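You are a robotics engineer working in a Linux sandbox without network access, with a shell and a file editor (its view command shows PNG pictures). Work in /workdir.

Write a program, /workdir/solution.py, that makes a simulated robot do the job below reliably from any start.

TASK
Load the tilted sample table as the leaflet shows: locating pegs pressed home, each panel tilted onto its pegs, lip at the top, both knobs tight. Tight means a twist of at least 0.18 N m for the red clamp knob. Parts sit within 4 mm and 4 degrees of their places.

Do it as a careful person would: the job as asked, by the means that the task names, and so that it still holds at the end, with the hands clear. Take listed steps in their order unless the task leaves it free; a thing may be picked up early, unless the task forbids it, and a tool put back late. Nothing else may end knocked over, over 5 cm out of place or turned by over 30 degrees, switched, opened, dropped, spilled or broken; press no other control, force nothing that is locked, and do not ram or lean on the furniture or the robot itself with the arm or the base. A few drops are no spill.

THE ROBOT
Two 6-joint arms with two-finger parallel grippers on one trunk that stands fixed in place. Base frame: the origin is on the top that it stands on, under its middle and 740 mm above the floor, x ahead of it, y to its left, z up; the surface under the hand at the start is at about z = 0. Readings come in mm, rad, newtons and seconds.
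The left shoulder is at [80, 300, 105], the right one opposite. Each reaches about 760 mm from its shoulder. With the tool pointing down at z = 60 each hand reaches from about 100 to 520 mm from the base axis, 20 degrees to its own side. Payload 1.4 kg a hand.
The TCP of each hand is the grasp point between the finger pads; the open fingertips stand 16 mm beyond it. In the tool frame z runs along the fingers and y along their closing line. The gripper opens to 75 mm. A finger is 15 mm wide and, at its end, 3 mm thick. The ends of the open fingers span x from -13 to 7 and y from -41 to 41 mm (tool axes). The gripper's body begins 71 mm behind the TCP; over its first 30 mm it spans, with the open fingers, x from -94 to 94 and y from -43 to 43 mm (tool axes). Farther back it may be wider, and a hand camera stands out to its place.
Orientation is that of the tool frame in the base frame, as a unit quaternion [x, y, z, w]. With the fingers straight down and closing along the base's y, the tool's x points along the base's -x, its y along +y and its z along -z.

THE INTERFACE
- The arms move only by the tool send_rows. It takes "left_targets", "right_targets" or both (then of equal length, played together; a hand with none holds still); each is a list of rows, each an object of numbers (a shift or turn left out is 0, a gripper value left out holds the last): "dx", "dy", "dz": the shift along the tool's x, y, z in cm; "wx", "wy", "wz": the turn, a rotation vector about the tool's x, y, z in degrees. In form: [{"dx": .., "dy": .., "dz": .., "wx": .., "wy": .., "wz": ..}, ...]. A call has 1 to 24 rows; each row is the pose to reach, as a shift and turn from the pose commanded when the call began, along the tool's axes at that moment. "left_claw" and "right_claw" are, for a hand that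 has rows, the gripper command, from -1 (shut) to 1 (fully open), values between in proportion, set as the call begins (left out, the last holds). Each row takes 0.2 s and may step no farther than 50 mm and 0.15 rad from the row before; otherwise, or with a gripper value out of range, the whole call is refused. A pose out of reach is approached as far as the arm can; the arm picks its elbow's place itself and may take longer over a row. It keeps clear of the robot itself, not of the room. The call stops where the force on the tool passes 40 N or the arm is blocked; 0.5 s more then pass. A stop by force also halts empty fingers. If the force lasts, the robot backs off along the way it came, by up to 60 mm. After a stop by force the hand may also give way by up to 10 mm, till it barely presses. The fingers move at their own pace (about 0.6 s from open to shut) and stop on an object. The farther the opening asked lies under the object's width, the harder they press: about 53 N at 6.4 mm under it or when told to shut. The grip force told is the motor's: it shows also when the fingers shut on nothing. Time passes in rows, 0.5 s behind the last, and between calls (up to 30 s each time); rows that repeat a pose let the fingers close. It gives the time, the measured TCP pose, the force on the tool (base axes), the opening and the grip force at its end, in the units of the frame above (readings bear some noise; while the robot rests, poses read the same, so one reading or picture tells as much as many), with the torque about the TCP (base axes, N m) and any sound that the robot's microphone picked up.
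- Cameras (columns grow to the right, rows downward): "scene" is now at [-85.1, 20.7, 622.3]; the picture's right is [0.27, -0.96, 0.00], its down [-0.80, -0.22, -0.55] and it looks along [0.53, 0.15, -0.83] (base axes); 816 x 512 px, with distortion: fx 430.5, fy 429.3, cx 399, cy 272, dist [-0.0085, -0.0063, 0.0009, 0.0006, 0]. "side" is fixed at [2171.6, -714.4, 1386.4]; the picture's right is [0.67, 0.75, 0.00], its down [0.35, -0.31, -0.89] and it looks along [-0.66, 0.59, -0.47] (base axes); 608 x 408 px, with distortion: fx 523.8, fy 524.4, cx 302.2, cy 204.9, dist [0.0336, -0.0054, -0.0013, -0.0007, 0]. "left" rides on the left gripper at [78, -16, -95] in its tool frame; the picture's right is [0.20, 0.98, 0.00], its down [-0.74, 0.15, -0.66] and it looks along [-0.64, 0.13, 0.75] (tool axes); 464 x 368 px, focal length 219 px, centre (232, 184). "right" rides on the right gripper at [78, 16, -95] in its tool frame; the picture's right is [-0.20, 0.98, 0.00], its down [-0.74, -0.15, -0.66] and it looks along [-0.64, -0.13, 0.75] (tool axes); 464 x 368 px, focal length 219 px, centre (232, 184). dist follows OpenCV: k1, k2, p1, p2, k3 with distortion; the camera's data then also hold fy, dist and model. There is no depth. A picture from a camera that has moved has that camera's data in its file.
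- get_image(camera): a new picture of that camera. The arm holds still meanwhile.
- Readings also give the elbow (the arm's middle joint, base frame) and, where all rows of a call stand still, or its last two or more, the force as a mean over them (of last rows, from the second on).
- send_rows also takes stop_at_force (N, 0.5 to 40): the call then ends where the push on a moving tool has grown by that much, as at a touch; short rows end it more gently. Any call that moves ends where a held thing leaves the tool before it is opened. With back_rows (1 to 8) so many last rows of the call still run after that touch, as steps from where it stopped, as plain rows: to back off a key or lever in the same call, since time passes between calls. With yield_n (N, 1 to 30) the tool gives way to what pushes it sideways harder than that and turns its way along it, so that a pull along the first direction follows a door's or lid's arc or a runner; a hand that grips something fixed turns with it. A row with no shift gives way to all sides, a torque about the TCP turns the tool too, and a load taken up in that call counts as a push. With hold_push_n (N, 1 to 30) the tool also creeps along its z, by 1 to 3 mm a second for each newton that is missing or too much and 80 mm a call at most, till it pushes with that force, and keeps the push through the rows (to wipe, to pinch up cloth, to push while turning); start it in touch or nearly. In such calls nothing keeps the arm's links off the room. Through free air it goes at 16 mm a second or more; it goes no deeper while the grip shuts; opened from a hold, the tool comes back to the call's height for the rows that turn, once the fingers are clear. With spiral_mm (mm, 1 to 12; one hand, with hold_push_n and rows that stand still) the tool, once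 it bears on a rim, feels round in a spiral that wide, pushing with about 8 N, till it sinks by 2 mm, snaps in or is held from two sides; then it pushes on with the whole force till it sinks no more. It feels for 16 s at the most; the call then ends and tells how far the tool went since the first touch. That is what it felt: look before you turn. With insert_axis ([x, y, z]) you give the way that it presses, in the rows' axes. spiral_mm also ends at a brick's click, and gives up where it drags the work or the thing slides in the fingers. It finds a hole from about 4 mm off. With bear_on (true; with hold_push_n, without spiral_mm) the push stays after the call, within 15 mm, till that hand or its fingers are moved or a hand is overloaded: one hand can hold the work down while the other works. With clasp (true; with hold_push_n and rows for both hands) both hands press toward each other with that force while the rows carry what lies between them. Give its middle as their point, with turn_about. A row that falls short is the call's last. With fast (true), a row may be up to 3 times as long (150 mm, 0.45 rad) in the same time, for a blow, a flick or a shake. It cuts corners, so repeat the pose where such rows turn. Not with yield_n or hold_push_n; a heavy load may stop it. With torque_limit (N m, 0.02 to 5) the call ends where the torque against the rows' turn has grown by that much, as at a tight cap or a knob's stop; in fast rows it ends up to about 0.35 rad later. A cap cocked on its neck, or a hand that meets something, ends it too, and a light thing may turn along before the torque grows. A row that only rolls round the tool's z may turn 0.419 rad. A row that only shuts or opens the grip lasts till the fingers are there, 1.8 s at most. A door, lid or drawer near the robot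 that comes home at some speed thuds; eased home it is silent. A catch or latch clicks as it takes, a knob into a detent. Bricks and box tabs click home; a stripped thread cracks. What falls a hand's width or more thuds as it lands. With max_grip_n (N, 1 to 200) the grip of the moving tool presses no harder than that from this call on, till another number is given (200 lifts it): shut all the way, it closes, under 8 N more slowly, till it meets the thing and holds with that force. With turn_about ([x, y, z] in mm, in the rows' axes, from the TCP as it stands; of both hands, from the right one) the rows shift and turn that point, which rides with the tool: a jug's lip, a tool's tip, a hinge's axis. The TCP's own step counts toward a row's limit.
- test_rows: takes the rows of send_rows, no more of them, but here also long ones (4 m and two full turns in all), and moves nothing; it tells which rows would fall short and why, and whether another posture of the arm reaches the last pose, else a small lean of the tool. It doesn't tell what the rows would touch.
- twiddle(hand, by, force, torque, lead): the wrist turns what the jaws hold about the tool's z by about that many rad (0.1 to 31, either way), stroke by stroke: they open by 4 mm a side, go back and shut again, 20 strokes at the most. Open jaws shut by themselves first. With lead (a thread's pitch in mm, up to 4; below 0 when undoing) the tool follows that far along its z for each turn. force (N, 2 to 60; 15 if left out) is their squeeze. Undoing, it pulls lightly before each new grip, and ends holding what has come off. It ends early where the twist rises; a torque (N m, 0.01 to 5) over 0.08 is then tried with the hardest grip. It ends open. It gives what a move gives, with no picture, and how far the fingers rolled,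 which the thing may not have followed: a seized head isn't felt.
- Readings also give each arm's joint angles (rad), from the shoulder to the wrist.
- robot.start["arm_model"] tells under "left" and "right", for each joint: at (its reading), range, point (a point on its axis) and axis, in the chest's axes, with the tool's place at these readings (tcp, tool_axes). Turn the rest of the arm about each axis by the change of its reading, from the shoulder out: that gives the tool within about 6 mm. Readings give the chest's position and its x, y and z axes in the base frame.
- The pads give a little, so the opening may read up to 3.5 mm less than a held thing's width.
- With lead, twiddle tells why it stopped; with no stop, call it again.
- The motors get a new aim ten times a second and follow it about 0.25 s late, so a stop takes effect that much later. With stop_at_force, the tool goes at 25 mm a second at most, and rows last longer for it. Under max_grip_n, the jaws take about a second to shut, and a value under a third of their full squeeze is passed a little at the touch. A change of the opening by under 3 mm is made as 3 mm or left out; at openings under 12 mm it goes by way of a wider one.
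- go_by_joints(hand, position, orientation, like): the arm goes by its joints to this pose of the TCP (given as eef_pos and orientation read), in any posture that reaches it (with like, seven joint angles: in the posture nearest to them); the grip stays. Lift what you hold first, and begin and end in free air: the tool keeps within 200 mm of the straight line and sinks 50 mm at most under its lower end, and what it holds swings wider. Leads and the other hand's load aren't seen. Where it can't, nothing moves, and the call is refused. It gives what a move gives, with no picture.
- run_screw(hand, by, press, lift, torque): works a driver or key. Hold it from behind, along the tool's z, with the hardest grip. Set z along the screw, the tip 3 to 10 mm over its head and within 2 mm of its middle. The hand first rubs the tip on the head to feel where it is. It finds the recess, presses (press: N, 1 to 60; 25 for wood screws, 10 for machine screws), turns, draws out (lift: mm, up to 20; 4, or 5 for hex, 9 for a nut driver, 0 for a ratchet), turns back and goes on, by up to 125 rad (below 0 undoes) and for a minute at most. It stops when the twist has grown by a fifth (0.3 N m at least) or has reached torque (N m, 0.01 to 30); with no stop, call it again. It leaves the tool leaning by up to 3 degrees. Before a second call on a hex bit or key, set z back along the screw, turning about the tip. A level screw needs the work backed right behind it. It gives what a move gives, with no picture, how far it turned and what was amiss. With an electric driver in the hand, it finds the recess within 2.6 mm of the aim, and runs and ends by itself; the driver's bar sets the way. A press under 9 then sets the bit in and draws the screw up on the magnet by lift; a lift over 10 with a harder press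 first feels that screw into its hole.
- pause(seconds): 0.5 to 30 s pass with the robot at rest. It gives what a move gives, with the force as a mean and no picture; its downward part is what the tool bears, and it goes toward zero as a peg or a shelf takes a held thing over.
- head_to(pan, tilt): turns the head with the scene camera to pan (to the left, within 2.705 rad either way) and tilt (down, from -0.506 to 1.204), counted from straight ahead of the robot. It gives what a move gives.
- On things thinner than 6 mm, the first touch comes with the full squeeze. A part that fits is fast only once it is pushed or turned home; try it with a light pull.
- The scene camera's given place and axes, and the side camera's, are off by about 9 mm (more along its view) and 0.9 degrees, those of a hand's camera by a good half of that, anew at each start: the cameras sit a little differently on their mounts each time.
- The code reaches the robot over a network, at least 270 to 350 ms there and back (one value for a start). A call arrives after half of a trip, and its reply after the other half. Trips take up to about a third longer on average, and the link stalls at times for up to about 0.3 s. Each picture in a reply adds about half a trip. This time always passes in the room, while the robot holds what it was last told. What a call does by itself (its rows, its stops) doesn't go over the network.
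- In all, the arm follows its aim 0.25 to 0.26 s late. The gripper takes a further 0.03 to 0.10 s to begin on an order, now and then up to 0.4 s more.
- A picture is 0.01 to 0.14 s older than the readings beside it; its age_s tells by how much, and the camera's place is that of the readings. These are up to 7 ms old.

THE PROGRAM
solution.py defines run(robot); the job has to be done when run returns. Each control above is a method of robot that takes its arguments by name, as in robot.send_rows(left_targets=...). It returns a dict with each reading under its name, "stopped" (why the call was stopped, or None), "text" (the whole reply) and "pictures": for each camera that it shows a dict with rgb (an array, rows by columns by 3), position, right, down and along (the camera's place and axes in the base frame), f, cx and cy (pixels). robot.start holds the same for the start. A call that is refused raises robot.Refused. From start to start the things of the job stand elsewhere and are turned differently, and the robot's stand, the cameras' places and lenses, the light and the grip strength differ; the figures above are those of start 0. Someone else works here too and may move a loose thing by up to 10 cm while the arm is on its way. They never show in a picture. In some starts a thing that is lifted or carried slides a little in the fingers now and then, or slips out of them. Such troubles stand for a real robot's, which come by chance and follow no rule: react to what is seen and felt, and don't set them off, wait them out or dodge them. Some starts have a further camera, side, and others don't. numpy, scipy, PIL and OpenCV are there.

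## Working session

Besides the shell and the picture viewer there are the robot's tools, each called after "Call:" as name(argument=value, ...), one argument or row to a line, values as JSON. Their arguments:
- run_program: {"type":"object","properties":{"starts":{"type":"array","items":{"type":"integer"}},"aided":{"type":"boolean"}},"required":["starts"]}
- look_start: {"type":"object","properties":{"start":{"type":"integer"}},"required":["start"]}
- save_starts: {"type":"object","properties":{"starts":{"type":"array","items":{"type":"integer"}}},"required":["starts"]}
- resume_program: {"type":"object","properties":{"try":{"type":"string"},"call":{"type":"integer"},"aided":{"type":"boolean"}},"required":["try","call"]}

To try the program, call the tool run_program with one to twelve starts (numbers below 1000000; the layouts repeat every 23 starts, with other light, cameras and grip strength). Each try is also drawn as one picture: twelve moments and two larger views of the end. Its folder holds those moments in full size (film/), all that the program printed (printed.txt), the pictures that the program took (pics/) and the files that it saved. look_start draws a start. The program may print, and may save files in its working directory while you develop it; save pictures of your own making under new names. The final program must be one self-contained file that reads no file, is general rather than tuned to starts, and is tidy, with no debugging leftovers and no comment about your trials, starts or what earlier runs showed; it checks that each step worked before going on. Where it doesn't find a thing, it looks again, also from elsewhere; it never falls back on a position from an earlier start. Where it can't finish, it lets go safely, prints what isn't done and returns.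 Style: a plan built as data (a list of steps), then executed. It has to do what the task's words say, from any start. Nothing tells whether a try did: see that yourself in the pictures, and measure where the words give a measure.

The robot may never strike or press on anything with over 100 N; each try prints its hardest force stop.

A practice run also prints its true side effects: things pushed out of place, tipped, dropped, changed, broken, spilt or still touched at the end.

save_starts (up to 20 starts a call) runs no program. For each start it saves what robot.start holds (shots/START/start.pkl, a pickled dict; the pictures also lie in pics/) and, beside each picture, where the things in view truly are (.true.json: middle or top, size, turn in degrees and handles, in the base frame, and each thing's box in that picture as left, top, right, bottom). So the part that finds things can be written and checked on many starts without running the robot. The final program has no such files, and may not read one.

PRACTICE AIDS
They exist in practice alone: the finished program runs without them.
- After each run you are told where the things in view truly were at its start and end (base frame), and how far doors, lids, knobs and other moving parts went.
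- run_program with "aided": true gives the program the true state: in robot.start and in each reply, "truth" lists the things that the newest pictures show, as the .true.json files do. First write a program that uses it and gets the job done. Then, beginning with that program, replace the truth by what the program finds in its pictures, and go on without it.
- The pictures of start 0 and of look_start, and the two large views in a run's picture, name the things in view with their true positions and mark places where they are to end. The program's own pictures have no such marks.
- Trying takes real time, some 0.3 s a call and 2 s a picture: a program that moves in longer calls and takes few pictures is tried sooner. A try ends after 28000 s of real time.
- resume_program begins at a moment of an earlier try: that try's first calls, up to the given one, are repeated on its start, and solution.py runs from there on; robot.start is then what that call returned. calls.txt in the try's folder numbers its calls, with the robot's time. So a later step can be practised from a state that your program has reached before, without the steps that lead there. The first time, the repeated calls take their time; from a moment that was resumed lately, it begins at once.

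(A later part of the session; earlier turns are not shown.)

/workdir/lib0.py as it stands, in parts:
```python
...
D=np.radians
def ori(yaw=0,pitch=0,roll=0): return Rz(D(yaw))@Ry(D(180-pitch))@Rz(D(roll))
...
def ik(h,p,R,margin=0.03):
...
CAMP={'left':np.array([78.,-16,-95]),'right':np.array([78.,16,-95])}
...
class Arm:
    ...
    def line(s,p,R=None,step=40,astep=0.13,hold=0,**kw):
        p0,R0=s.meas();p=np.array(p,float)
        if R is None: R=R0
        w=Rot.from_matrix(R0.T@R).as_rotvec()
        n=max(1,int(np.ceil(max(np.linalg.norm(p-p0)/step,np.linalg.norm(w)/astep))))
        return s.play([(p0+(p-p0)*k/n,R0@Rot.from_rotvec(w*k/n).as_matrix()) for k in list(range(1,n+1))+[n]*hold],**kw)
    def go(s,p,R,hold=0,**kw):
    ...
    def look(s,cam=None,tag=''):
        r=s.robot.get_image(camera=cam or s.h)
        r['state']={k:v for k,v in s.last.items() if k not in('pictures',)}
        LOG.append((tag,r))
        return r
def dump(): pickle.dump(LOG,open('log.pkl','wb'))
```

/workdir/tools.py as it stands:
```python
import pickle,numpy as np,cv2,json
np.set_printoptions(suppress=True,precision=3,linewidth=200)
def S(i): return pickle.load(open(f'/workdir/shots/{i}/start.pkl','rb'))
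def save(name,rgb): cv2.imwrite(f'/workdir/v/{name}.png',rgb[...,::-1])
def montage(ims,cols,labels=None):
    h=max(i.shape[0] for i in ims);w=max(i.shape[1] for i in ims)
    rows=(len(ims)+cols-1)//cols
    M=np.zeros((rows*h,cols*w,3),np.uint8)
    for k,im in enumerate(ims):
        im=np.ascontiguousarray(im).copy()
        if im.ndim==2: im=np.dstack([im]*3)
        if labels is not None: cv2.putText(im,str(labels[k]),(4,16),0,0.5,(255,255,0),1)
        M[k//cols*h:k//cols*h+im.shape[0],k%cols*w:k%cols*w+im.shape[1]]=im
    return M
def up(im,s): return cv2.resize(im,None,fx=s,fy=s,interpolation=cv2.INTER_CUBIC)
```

View /workdir/v/m.png

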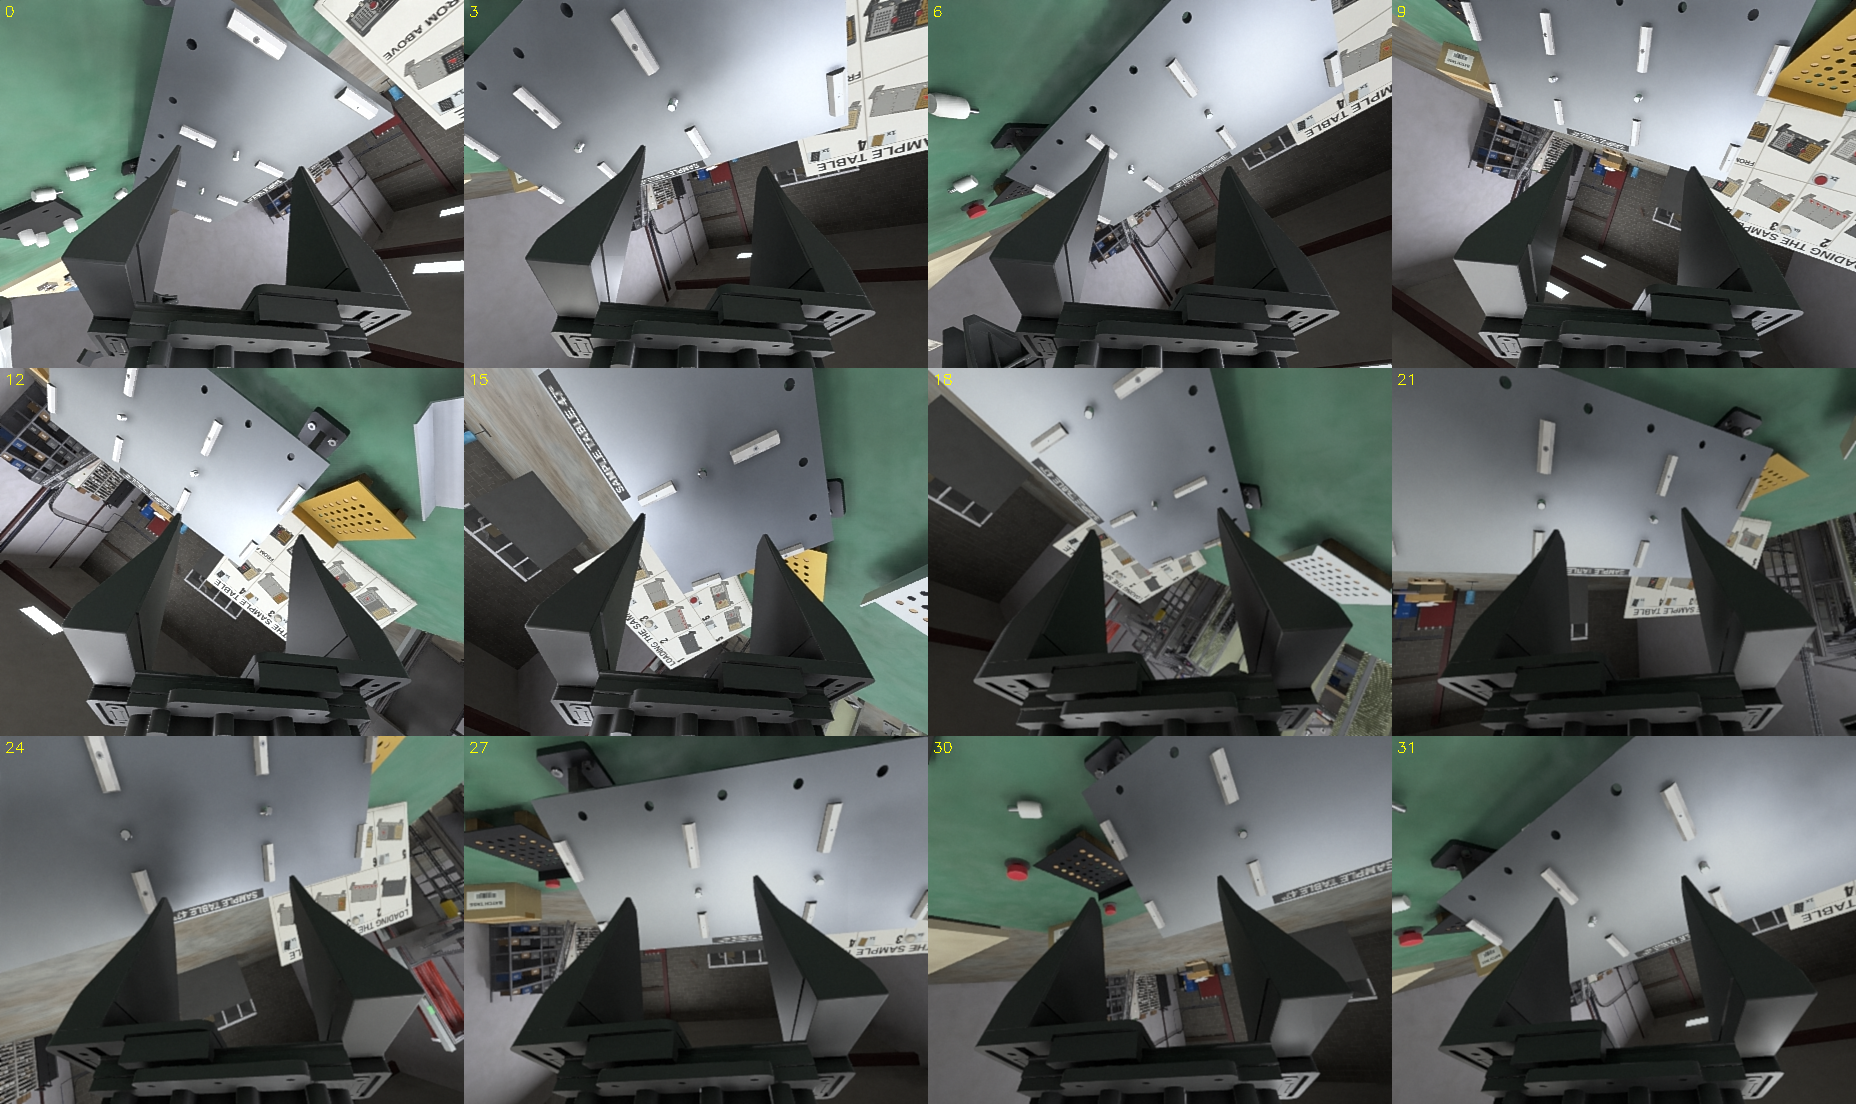

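View /workdir/v/m2.png

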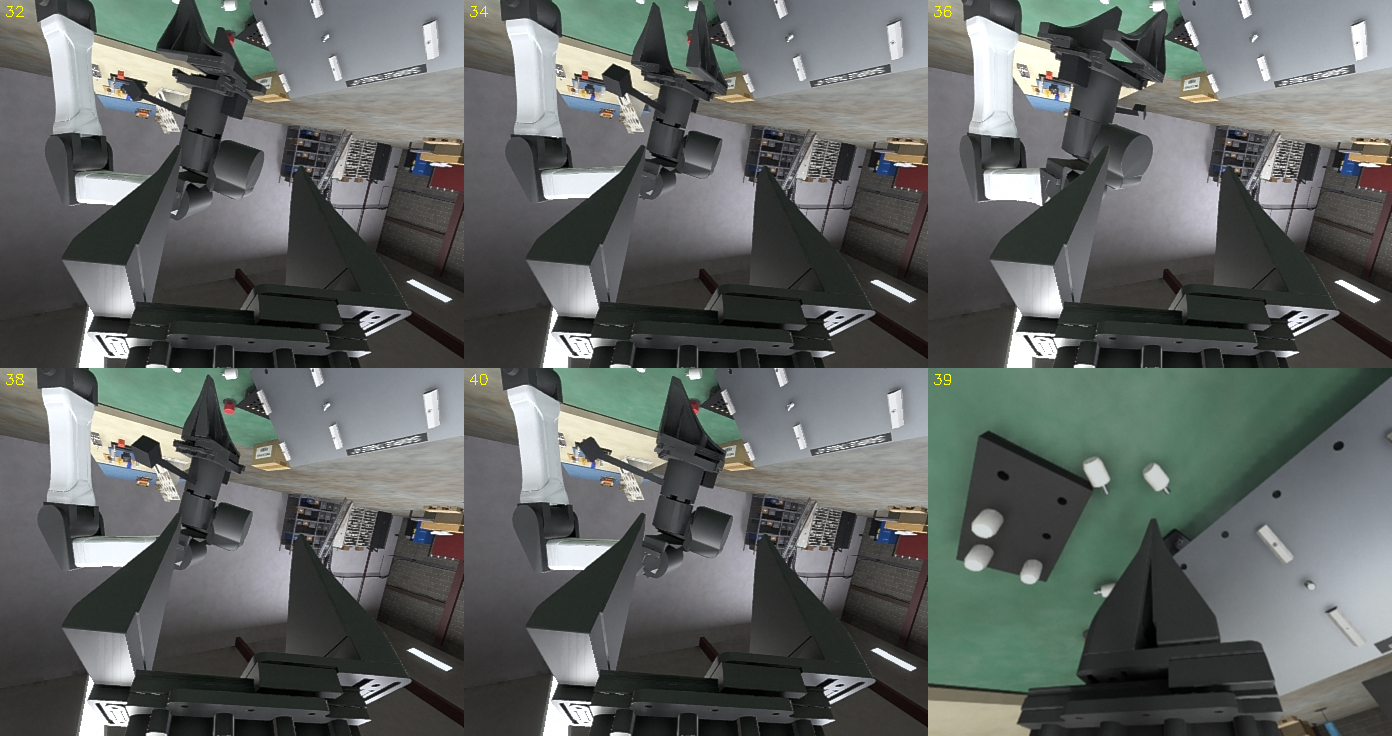

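```bash
cd /workdir; cat lib0.py > solution.py; cat >> solution.py <<'E'
def campose(h,c,R): return np.array(c,float)-R@CAMP[h],R
def run(robot):
    L=Arm(robot,'left');R=Arm(robot,'right')
    L.go([300,300,200],ori(0,20));R.go([300,-300,200],ori(0,20))
    for roll,claw in ((0,1),(90,1),(-90,1),(-90,-1),(0,-1)):
        O=ori(65,88,roll)
        R.go(np.array([235,60,150])+O@[44,0,0],O,claw=claw,hold=3,say=False);L.last=R.last
        if roll==0 and claw==1: L.go(*campose('left',[210,90,370],ori(-55,0,0)),say=True) or L.go(*campose('left',[200,110,360],ori(-55,12,0)))
        R.last=L.last
        L.look(tag='grip')
    R.go([300,-300,200],ori(0,20),claw=1)
    L.last=R.last;L.go([300,300,200],ori(0,20));R.last=L.last
    # close-ups
    R.go([320,-61,50],ori(30,0,0));R.look(tag='peg')
    R.go([320,-61,90],ori(30,0,0))
    R.go([257,-246,90],ori(0,0,0));R.line([262,-246,65]);R.look(tag='peg');R.line([262,-246,100])
    R.go([435,-377,100],ori(0,0,0));R.line([440,-377,48]);R.look(tag='knob');R.line([440,-377,100])
    R.go([430,-377,70],ori(0,35,0));R.look(tag='knob')
    R.go([450,-269,120],ori(0,10,0));R.look(tag='panel')
    R.go([520,-269,120],ori(0,20,0));R.look(tag='panel')
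    dump()
E
```

```text
(no output)
```

Call:
run_program(
  starts=[12],
)

```text
start 12: the program ran to its end; ended at 47 s after 31 calls; force stops 2, the hardest at 46 N; side effects: none; picture: runs/006_start12/film.png
truly, at the start (base frame, mm): silver sample panel middle [255.0, 355.0, 41.0], turned -128.0 degrees; gold sample panel middle [471.0, 330.0, 41.0], turned -99.0 degrees; black sample panel middle [504.0, -269.0, 41.0], turned -90.0 degrees; white locating peg middle [305.0, -61.0, 10.0], turned 173.0 degrees; white locating peg middle [254.0, -101.0, 10.0], turned 62.0 degrees; white locating peg middle [195.0, -205.0, 25.0], turned -79.0 degrees; white locating peg middle [369.0, -246.0, 10.0], turned 48.0 degrees; white locating peg middle [204.0, -256.0, 25.0], turned -79.0 degrees; white locating peg middle [257.0, -246.0, 25.0], turned -79.0 degrees; red clamp knob middle [435.0, -377.0, 13.0], turned -170.0 degrees; red clamp knob middle [703.0, -395.0, 13.0], turned -41.0 degrees; panel rest middle [471.0, 330.0, 15.0], turned -99.0 degrees; panel rest middle [504.0, -269.0, 15.0], turned -90.0 degrees; panel rest middle [255.0, 355.0, 15.0], turned -128.0 degrees; peg block middle [221.0, -200.0, 10.0], turned -79.0 degrees; leaflet middle [723.0, 422.0, 133.0], turned -89.0 degrees
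truly, at the end (base frame, mm): silver sample panel middle [255.0, 355.0, 41.0], turned -128.0 degrees; gold sample panel middle [471.0, 330.0, 41.0], turned -99.0 degrees; black sample panel middle [504.0, -269.0, 41.0], turned -90.0 degrees; white locating peg middle [305.0, -61.0, 10.0], turned 173.0 degrees; white locating peg middle [254.0, -101.0, 10.0], turned 62.0 degrees; white locating peg middle [195.0, -205.0, 25.0], turned -79.0 degrees; white locating peg middle [369.0, -246.0, 10.0], turned 48.0 degrees; white locating peg middle [204.0, -256.0, 25.0], turned -79.0 degrees; white locating peg middle [257.0, -246.0, 25.0], turned -79.0 degrees; red clamp knob middle [435.0, -377.0, 13.0], turned -170.0 degrees; red clamp knob middle [703.0, -395.0, 13.0], turned -41.0 degrees; panel rest middle [504.0, -269.0, 15.0], turned -90.0 degrees; panel rest middle [255.0, 355.0, 15.0], turned -128.0 degrees; panel rest middle [471.0, 330.0, 15.0], turned -99.0 degrees; peg block middle [221.0, -200.0, 10.0], turned -79.0 degrees; batch tag carton middle [750.0, -585.0, 45.0], turned -101.0 degrees
 l 1.5 goal [300. 300. 200.] err [0.2 1.1 2.3] [-0.1  0.3  0.1] F [3.8, -0.8, 4.0] w 75.2 None []
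 r 3.2 goal [ 300. -300.  200.] err [0.8 2.  2. ] [ 0.2  0.3 -0.1] F [2.1, 2.3, 3.8] w 75.2 None []
NO IK left [267.85  35.28 275.  ] [ 0. -0. -1.]
NO IK left [268.2   40.5  283.29] [ 0.12 -0.17 -0.98]
 r 25.5 goal [ 300. -300.  200.] err [ 1.5  3.1 -7.3] [0.5 0.9 0.2] F [0.4, 1.7, -4.2] w 75.2 None []
 l 26.5 goal [300. 300. 200.] err [0.6 0.  0.4] [-0.2  0.2  0.1] F [3.2, 1.3, 2.5] w 75.2 None []
 r 29.0 goal [320. -61.  50.] err [ 0.6 -6.9  9.6] [-0.2 -0.8 -0.3] F [-4.0, -2.8, 2.0] w 75.2 None []
 r 30.6 goal [320. -61.  90.] err [ 1.6  1.8 -2.2] [ 0.2 -0.3  0.1] F [-6.3, -6.6, -3.3] w 75.2 None []
 r 32.6 goal [ 257. -246.   90.] err [-0.6  1.5 -0.9] [-0.6  1.   0.5] F [6.7, 1.1, 1.6] w 75.2 None []
 r 33.6 goal [ 262. -246.   65.] err [ 0.4 -0.3  3.2] [ 0.2 -1.1 -0.3] F [-0.1, 0.9, 3.2] w 75.2 None []
 r 35.1 goal [ 262. -246.  100.] err [-1.6 -0.8 -7.8] [-0.2  1.4 -0. ] F [-1.0, 0.8, -2.7] w 75.2 None []
 r 37.1 goal [ 435. -377.  100.] err [-0.8  0.9  7.3] [ 0.1 -0.9 -0.3] F [-11.4, 1.8, -3.9] w 75.2 None []
 r 38.3 goal [ 440. -377.   48.] err [ 2.8 -1.2  4.2] [-0.2 -0.7 -0. ] F [4.0, 0.0, 1.9] w 75.2 None []
 r 40.0 goal [ 440. -377.  100.] err [-1.5 -0.6 -9.1] [0.2 1.1 0. ] F [3.0, -0.9, -0.1] w 75.2 None []
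 r 42.0 goal [ 430. -377.   70.] err [1.3 1.4 1.1] [0.3 0.2 0.1] F [8.1, -0.5, 1.3] w 75.2 None []
 r 44.1 goal [ 450. -269.  120.] err [-2.1  1.6  4.3] [ 0.1 -1.4  0.4] F [0.7, 0.1, 0.3] w 75.2 None []
 r 45.9 goal [ 520. -269.  120.] err [-3.6  2.1 -0.8] [ 0.   1.  -0.2] F [1.4, 0.5, -0.6] w 75.2 None []
```

```bash
cd /workdir; python3 -c "
from tools import *
L=pickle.load(open('runs/006_start12/log.pkl','rb'))
print([(t,r['state']['stopped']) for t,r in L])
ims=[list(r['pictures'].values())[0]['rgb'] for t,r in L][5:]
save('m',montage([up(im[:230,80:400],2) for im in ims],3))
from lib0 import *
for roll in (0,90,-90):
    O=ori(75,90,roll);print(ik('right',np.array([170,90,330])+O@[44,0,0],O))
"
cat lib0.py > solution.py; cat >> solution.py <<'E'
def run(robot):
    L=Arm(robot,'left');R=Arm(robot,'right')
    L.go([250,480,200],ori(40,20));R.last=L.last;R.go([300,-300,300],ori(0,50))
    robot.head_to(pan=0,tilt=0.9)
    for roll,claw in ((0,1),(90,1),(-90,1),(-90,-1),(90,-1),(0,-1)):
        O=ori(75,90,roll)
        R.go(np.array([170,90,330])+O@[44,0,0],O,claw=claw,hold=3)
        R.look('scene',tag='grip')
    dump()
E
```

```text
[('grip', 'stopped in row 11 (right hand): the force on the tool passed its limit at 46 N (the readings are from after the stop); the commanded pose is now the measured one'), ('grip', 'stopped in row 9 (right hand): the force on the tool passed its limit at 45 N (the readings are from after the stop); the commanded pose is now the measured one'), ('grip', None), ('grip', None), ('grip', None), ('peg', None), ('peg', None), ('knob', None), ('knob', None), ('panel', None), ('panel', None)]
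[ 1.29 -0.42  2.29 -0.31  1.55  0.  ]
[ 1.29 -0.42  2.29 -0.31  1.55  1.57]
[ 1.29 -0.42  2.29 -0.31  1.55 -1.57]
```

View /workdir/v/m.png

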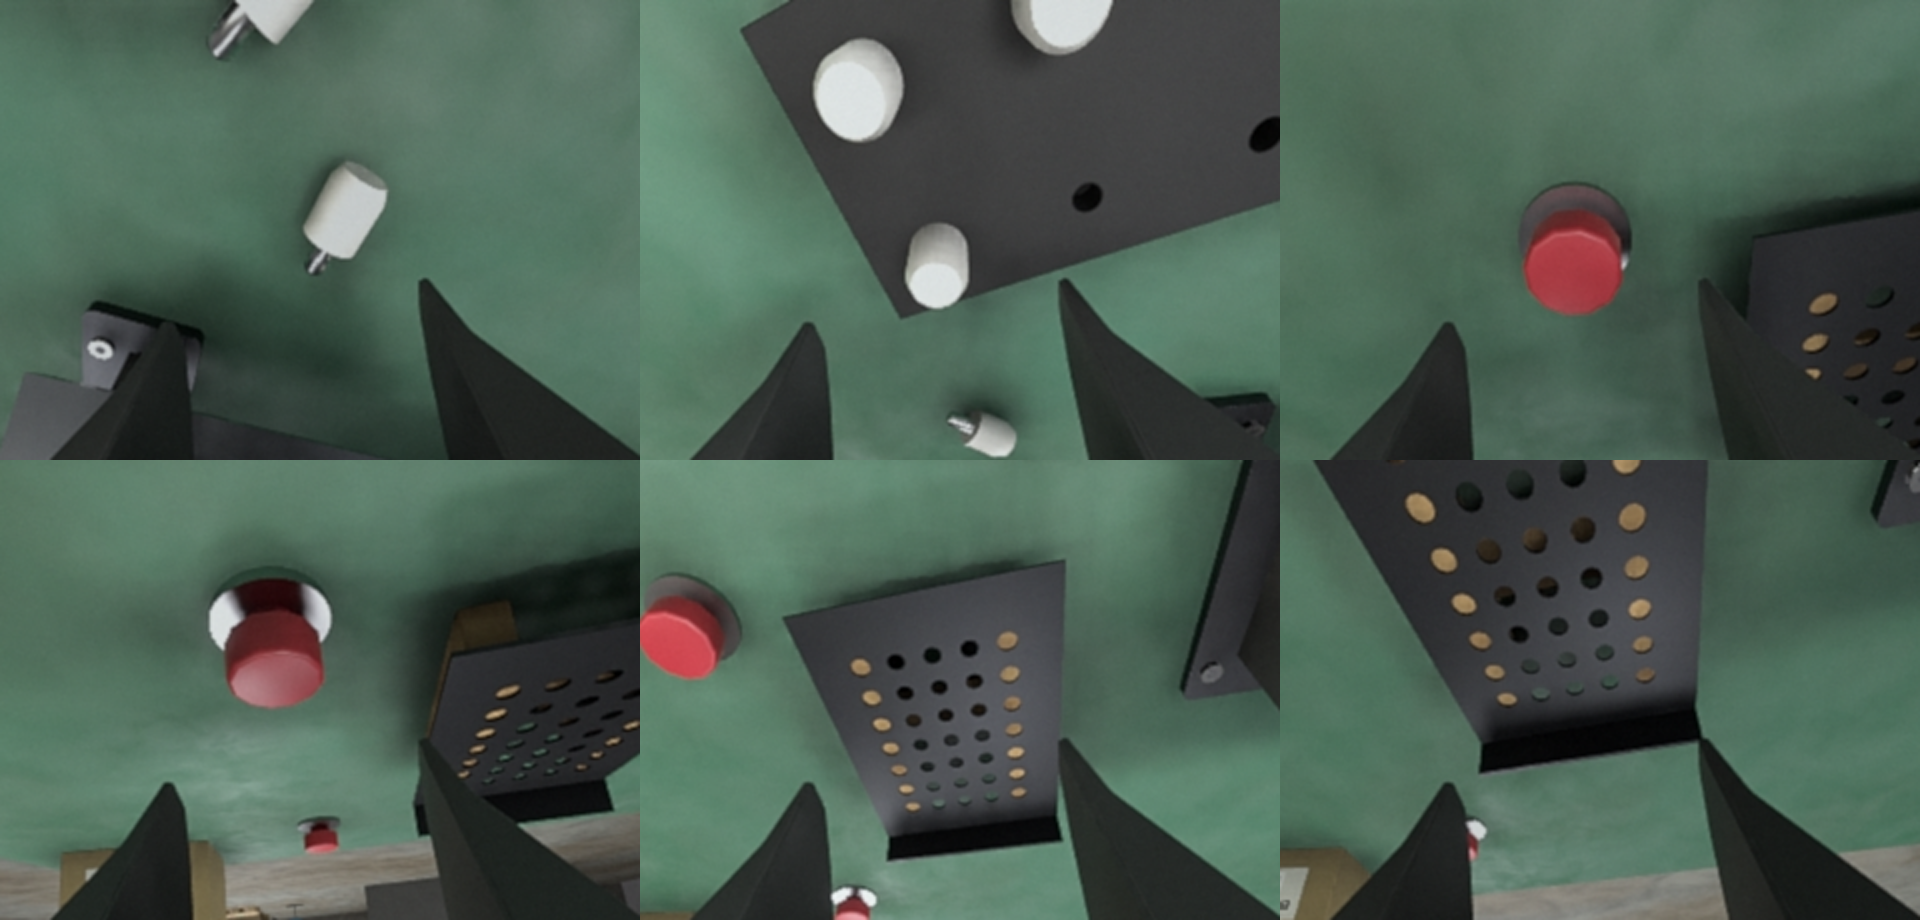

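Call:
run_program(
  starts=[12],
)

```text
start 12: the program ran to its end; ended at 37 s after 17 calls; force stops 0; side effects: none; picture: runs/007_start12/film.png
truly, at the start (base frame, mm): silver sample panel middle [255.0, 355.0, 41.0], turned -128.0 degrees; gold sample panel middle [471.0, 330.0, 41.0], turned -99.0 degrees; black sample panel middle [504.0, -269.0, 41.0], turned -90.0 degrees; white locating peg middle [305.0, -61.0, 10.0], turned 173.0 degrees; white locating peg middle [254.0, -101.0, 10.0], turned 62.0 degrees; white locating peg middle [195.0, -205.0, 25.0], turned -79.0 degrees; white locating peg middle [369.0, -246.0, 10.0], turned 48.0 degrees; white locating peg middle [204.0, -256.0, 25.0], turned -79.0 degrees; white locating peg middle [257.0, -246.0, 25.0], turned -79.0 degrees; red clamp knob middle [435.0, -377.0, 13.0], turned -170.0 degrees; red clamp knob middle [703.0, -395.0, 13.0], turned -41.0 degrees; panel rest middle [471.0, 330.0, 15.0], turned -99.0 degrees; panel rest middle [504.0, -269.0, 15.0], turned -90.0 degrees; panel rest middle [255.0, 355.0, 15.0], turned -128.0 degrees; peg block middle [221.0, -200.0, 10.0], turned -79.0 degrees; leaflet middle [723.0, 422.0, 133.0], turned -89.0 degrees
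truly, at the end (base frame, mm): silver sample panel middle [255.0, 355.0, 41.0], turned -128.0 degrees; gold sample panel middle [471.0, 330.0, 41.0], turned -99.0 degrees; black sample panel middle [504.0, -269.0, 41.0], turned -90.0 degrees; white locating peg middle [305.0, -61.0, 10.0], turned 173.0 degrees; white locating peg middle [254.0, -101.0, 10.0], turned 62.0 degrees; white locating peg middle [195.0, -205.0, 25.0], turned -79.0 degrees; white locating peg middle [369.0, -246.0, 10.0], turned 48.0 degrees; white locating peg middle [204.0, -256.0, 25.0], turned -79.0 degrees; white locating peg middle [257.0, -246.0, 25.0], turned -79.0 degrees; red clamp knob middle [435.0, -377.0, 13.0], turned -170.0 degrees; red clamp knob middle [703.0, -395.0, 13.0], turned -41.0 degrees; panel rest middle [255.0, 355.0, 15.0], turned -128.0 degrees; panel rest middle [471.0, 330.0, 15.0], turned -99.0 degrees; peg block middle [221.0, -200.0, 10.0], turned -79.0 degrees
 l 2.2 goal [250. 480. 200.] err [1.1 0.4 0. ] [-0.2  0.4  0.1] F [6.3, 2.4, 4.7] w 75.2 None []
 r 4.5 goal [ 300. -300.  300.] err [-2.6  1.   2.4] [ 0.3  0.2 -0. ] F [0.4, 2.3, 2.5] w 75.2 None []
 r 10.1 goal [170.  90. 286.] err [ 3.2 -5.1 -0.2] [-0.   0.1 -0.3] F [0.9, -0.4, 1.7] w 75.2 None []
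 r 14.3 goal [127. 101. 330.] err [-0.2  1.9 -5.6] [-0.3 -0.8  0.2] F [0.5, -2.1, -0.4] w 75.2 None []
 r 22.0 goal [213.  79. 330.] err [-0.   2.  -3.7] [-0.1  0.8  0. ] F [1.2, -0.3, -1.3] w 75.2 None []
 r 24.1 goal [213.  79. 330.] err [ 0.4  1.6 -3.7] [-0.6  0.2 -0.1] F [0.6, -0.5, -2.4] w 0.0 None []
 r 31.9 goal [127. 101. 330.] err [-0.3 -0.4  0.7] [-0.1 -0.6  0.1] F [0.4, 0.7, -1.4] w 0.0 None []
 r 36.2 goal [170.  90. 286.] err [-0.8 -0.3  1.8] [0.3 0.3 0.1] F [1.2, 0.9, -0.4] w 0.0 None []
```

```bash
cd /workdir; cat > g.py <<'E'
from tools import *
from lib0 import *
L=pickle.load(open('runs/007_start12/log.pkl','rb'))
ims=[]
for k in (0,1,2,3):
    r=L[k][1];c=r['pictures']['scene'];st=r['state']
    p=np.array(st['right_eef_pos']);R=Rot.from_quat(st['right_orientation']).as_matrix()
    s=2.4
    a,z=np.meshgrid(np.arange(-130,130,1/s),np.arange(-270,40,1/s))
    P=np.stack([0*a-10,a,z],-1) if k==0 else np.stack([a,0*a,z],-1)
    W=P@R.T+p-c['position'];x=W@c['right']/(W@c['along']);y=W@c['down']/(W@c['along'])
    im=cv2.remap(c['rgb'],(x*c['f']+c['cx']).astype('f4'),(y*c['fy']+c['cy']).astype('f4'),cv2.INTER_CUBIC)
    im=(255*(im/255.)**0.6).astype('u1')
    for v in range(-120,130,20):
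        for w in range(-260,40,20): cv2.circle(im,(int((v+130)*s),int((w+270)*s)),1,(255,0,0) if v==0 or w==0 else (255,255,0),-1)
        cv2.putText(im,str(v),(int((v+125)*s),10),0,.35,(255,255,0))
    for w in range(-260,40,20): cv2.putText(im,str(w),(0,int((w+270)*s)),0,.35,(255,255,0))
    ims.append(im);print(R.T@(c['position']-p))
save('m',montage(ims,2))
E
python3 g.py
```

```text
[-342.75  218.72 -148.43]
[ 166.32  306.59 -152.73]
[-262.59 -298.33 -153.96]
[-258.94 -300.47 -156.5 ]
```

View /workdir/v/m.png

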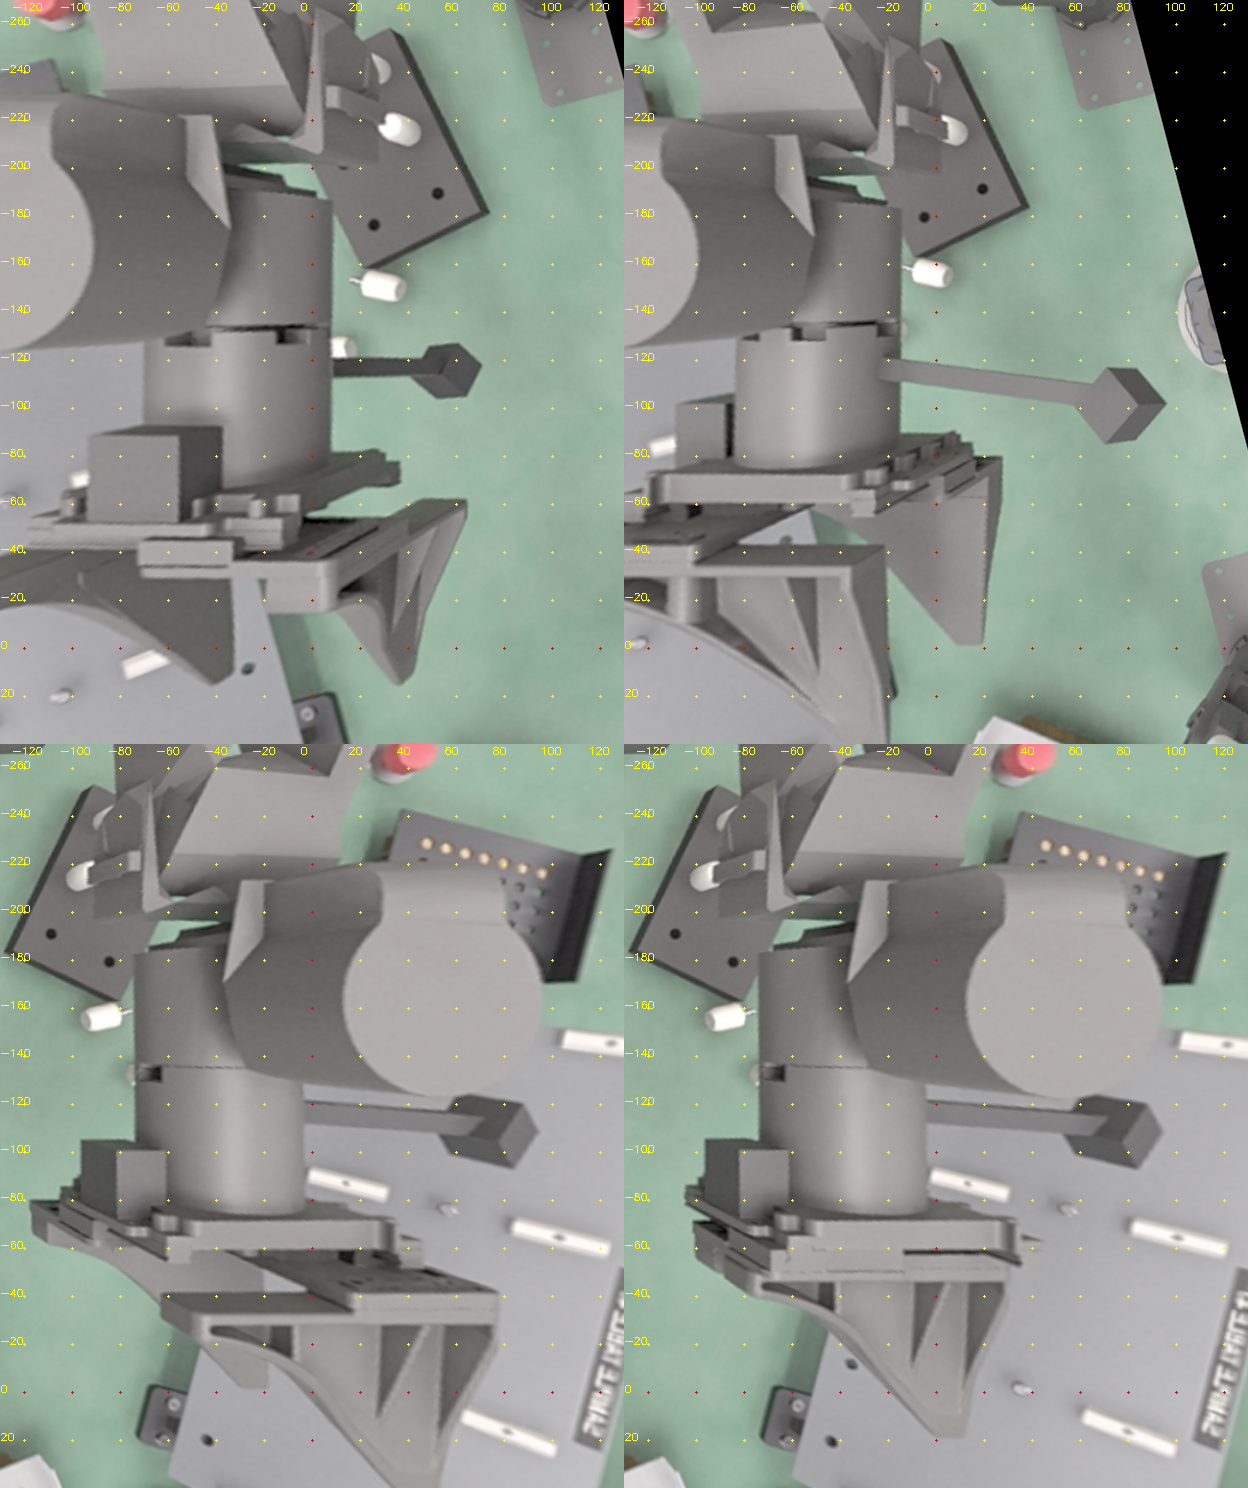

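```bash
cd /workdir; cat lib0.py > solution.py; cat >> solution.py <<'E'
def poses():
    out=[]
    p=np.array([190,60,300.]);v=np.array([-80,0,625])-p-[0,-30,0];v/=np.linalg.norm(v)
    z=np.array([0.1,1,0]);z-=v*(z@v);z/=np.linalg.norm(z)
    A=np.c_[np.cross(v,z),v,z];B=np.c_[-v,np.cross(z,-v),z]
    return [(p,A,1),(p,A,-1),(p,B,-1),(p,B,1)]
def run(robot):
    L=Arm(robot,'left');R=Arm(robot,'right')
    L.go([250,480,200],ori(40,20));R.last=L.last;R.go([300,-300,300],ori(0,50))
    robot.head_to(pan=0,tilt=0.9)
    for p,O,claw in poses():
        R.go(p,O,claw=claw,hold=3)
        R.look('scene',tag='grip')
    dump()
E
python3 -c "
from solution import *
for p,O,c in poses(): print(ik('right',p,O))"
```

```text
[ 0.87 -0.35  2.37 -0.58  0.89  0.97]
[ 0.87 -0.35  2.37 -0.58  0.89  0.97]
[ 1.09 -0.51  2.43 -0.47  1.11 -0.64]
[ 1.09 -0.51  2.43 -0.47  1.11 -0.64]
```

Call:
run_program(
  starts=[12],
)

```text
start 12: the program ran to its end; ended at 20 s after 11 calls; force stops 0; side effects: none; picture: runs/008_start12/film.png
truly, at the start (base frame, mm): silver sample panel middle [255.0, 355.0, 41.0], turned -128.0 degrees; gold sample panel middle [471.0, 330.0, 41.0], turned -99.0 degrees; black sample panel middle [504.0, -269.0, 41.0], turned -90.0 degrees; white locating peg middle [305.0, -61.0, 10.0], turned 173.0 degrees; white locating peg middle [254.0, -101.0, 10.0], turned 62.0 degrees; white locating peg middle [195.0, -205.0, 25.0], turned -79.0 degrees; white locating peg middle [369.0, -246.0, 10.0], turned 48.0 degrees; white locating peg middle [204.0, -256.0, 25.0], turned -79.0 degrees; white locating peg middle [257.0, -246.0, 25.0], turned -79.0 degrees; red clamp knob middle [435.0, -377.0, 13.0], turned -170.0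 degrees; red clamp knob middle [703.0, -395.0, 13.0], turned -41.0 degrees; panel rest middle [471.0, 330.0, 15.0], turned -99.0 degrees; panel rest middle [504.0, -269.0, 15.0], turned -90.0 degrees; panel rest middle [255.0, 355.0, 15.0], turned -128.0 degrees; peg block middle [221.0, -200.0, 10.0], turned -79.0 degrees; leaflet middle [723.0, 422.0, 133.0], turned -89.0 degrees
truly, at the end (base frame, mm): silver sample panel middle [255.0, 355.0, 41.0], turned -128.0 degrees; gold sample panel middle [471.0, 330.0, 41.0], turned -99.0 degrees; black sample panel middle [504.0, -269.0, 41.0], turned -90.0 degrees; white locating peg middle [305.0, -61.0, 10.0], turned 173.0 degrees; white locating peg middle [254.0, -101.0, 10.0], turned 62.0 degrees; white locating peg middle [195.0, -205.0, 25.0], turned -79.0 degrees; white locating peg middle [369.0, -246.0, 10.0], turned 48.0 degrees; white locating peg middle [204.0, -256.0, 25.0], turned -79.0 degrees; white locating peg middle [257.0, -246.0, 25.0], turned -79.0 degrees; red clamp knob middle [435.0, -377.0, 13.0], turned -170.0 degrees; red clamp knob middle [703.0, -395.0, 13.0], turned -41.0 degrees; panel rest middle [255.0, 355.0, 15.0], turned -128.0 degrees; panel rest middle [471.0, 330.0, 15.0], turned -99.0 degrees; peg block middle [221.0, -200.0, 10.0], turned -79.0 degrees
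 l 2.3 goal [250. 480. 200.] err [ 0.3  0.8 -0.2] [-0.1  0.6  0. ] F [5.0, 4.0, 4.6] w 75.2 None []
 r 4.8 goal [ 300. -300.  300.] err [-2.6  1.1  1.5] [ 0.3  0.1 -0. ] F [-0.6, 0.3, -0.6] w 75.2 None []
 r 10.7 goal [190.  60. 300.] err [ 3.3 -3.2 -1.2] [-0.1 -0.7 -0.6] F [0.1, -0.2, 1.9] w 75.2 None []
 r 12.8 goal [190.  60. 300.] err [-1.3 -0.3 -1.9] [0.  0.1 0.5] F [-0.1, -1.4, 0.8] w 0.0 None []
 r 17.2 goal [190.  60. 300.] err [1.2 3.6 3. ] [0.5 0.4 0.3] F [1.8, 2.5, 1.9] w 0.0 None []
 r 19.2 goal [190.  60. 300.] err [ 0.2 -0.   0.5] [-0.1  0.  -0.1] F [1.0, 1.1, 0.9] w 75.2 None []
```

```bash
cd /workdir; sed -i 's/007_start12/008_start12/; s/0\*a-10,a,z\],-1) if k==0/0*a,a,z],-1) if k>1/; s/-270,40/-200,40/; s/w+270/w+200/g; s/range(-260,40/range(-180,40/g' g.py; python3 g.py
```

```text
[-11.56 429.01 -29.29]
[ -8.48 427.32 -26.54]
[-425.59   -1.79  -29.1 ]
[-426.18   -6.94  -30.79]
```

View /workdir/v/m.png

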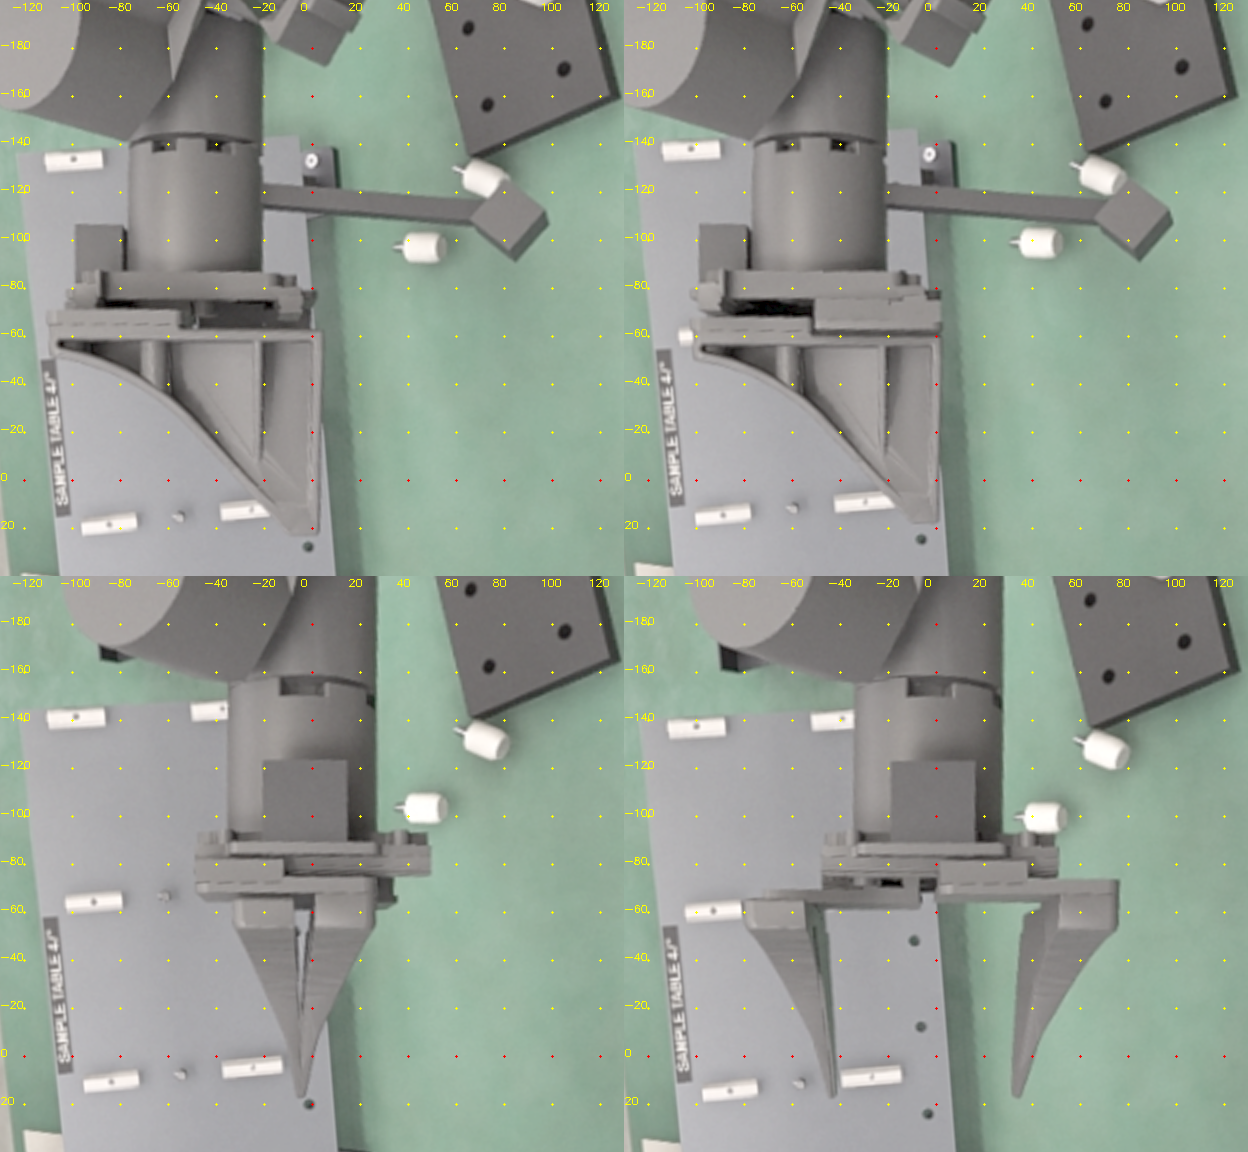

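```bash
cd /workdir; cat > g.py <<'E'
from tools import *
from lib0 import *
L=pickle.load(open('runs/005_start12/log.pkl','rb'))
ims=[]
U=np.array([0,-1,0]);V=np.array([np.cos(D(47)),0,np.sin(D(47))])
for k,cam in ((42,'scene'),(6,'left'),(3,'left'),(27,'right')):
    r=L[k][1];c=r['pictures'][cam]
    s=2.
    a,z=np.meshgrid(np.arange(-230,230,1/s),np.arange(230,-50,-1/s))
    W=np.array([380,50,65])+a[...,None]*U+z[...,None]*V-c['position'];x=W@c['right']/(W@c['along']);y=W@c['down']/(W@c['along'])
    im=cv2.remap(c['rgb'],(x*c['f']+c['cx']).astype('f4'),(y*c.get('fy',c['f'])+c['cy']).astype('f4'),cv2.INTER_CUBIC)
    for v in range(-220,230,20):
        for w in range(-40,230,20): cv2.circle(im,(int((v+230)*s),int((230-w)*s)),1,(255,0,0) if v==0 or w==0 else (255,255,0),-1)
        cv2.putText(im,str(v),(int((v+225)*s),10),0,.35,(255,255,0))
    for w in range(-40,230,20): cv2.putText(im,str(w),(0,int((230-w)*s)),0,.35,(255,255,0))
    ims.append(im)
save('m',montage(ims,2))
E
python3 g.py
```

```text
(no output)
```

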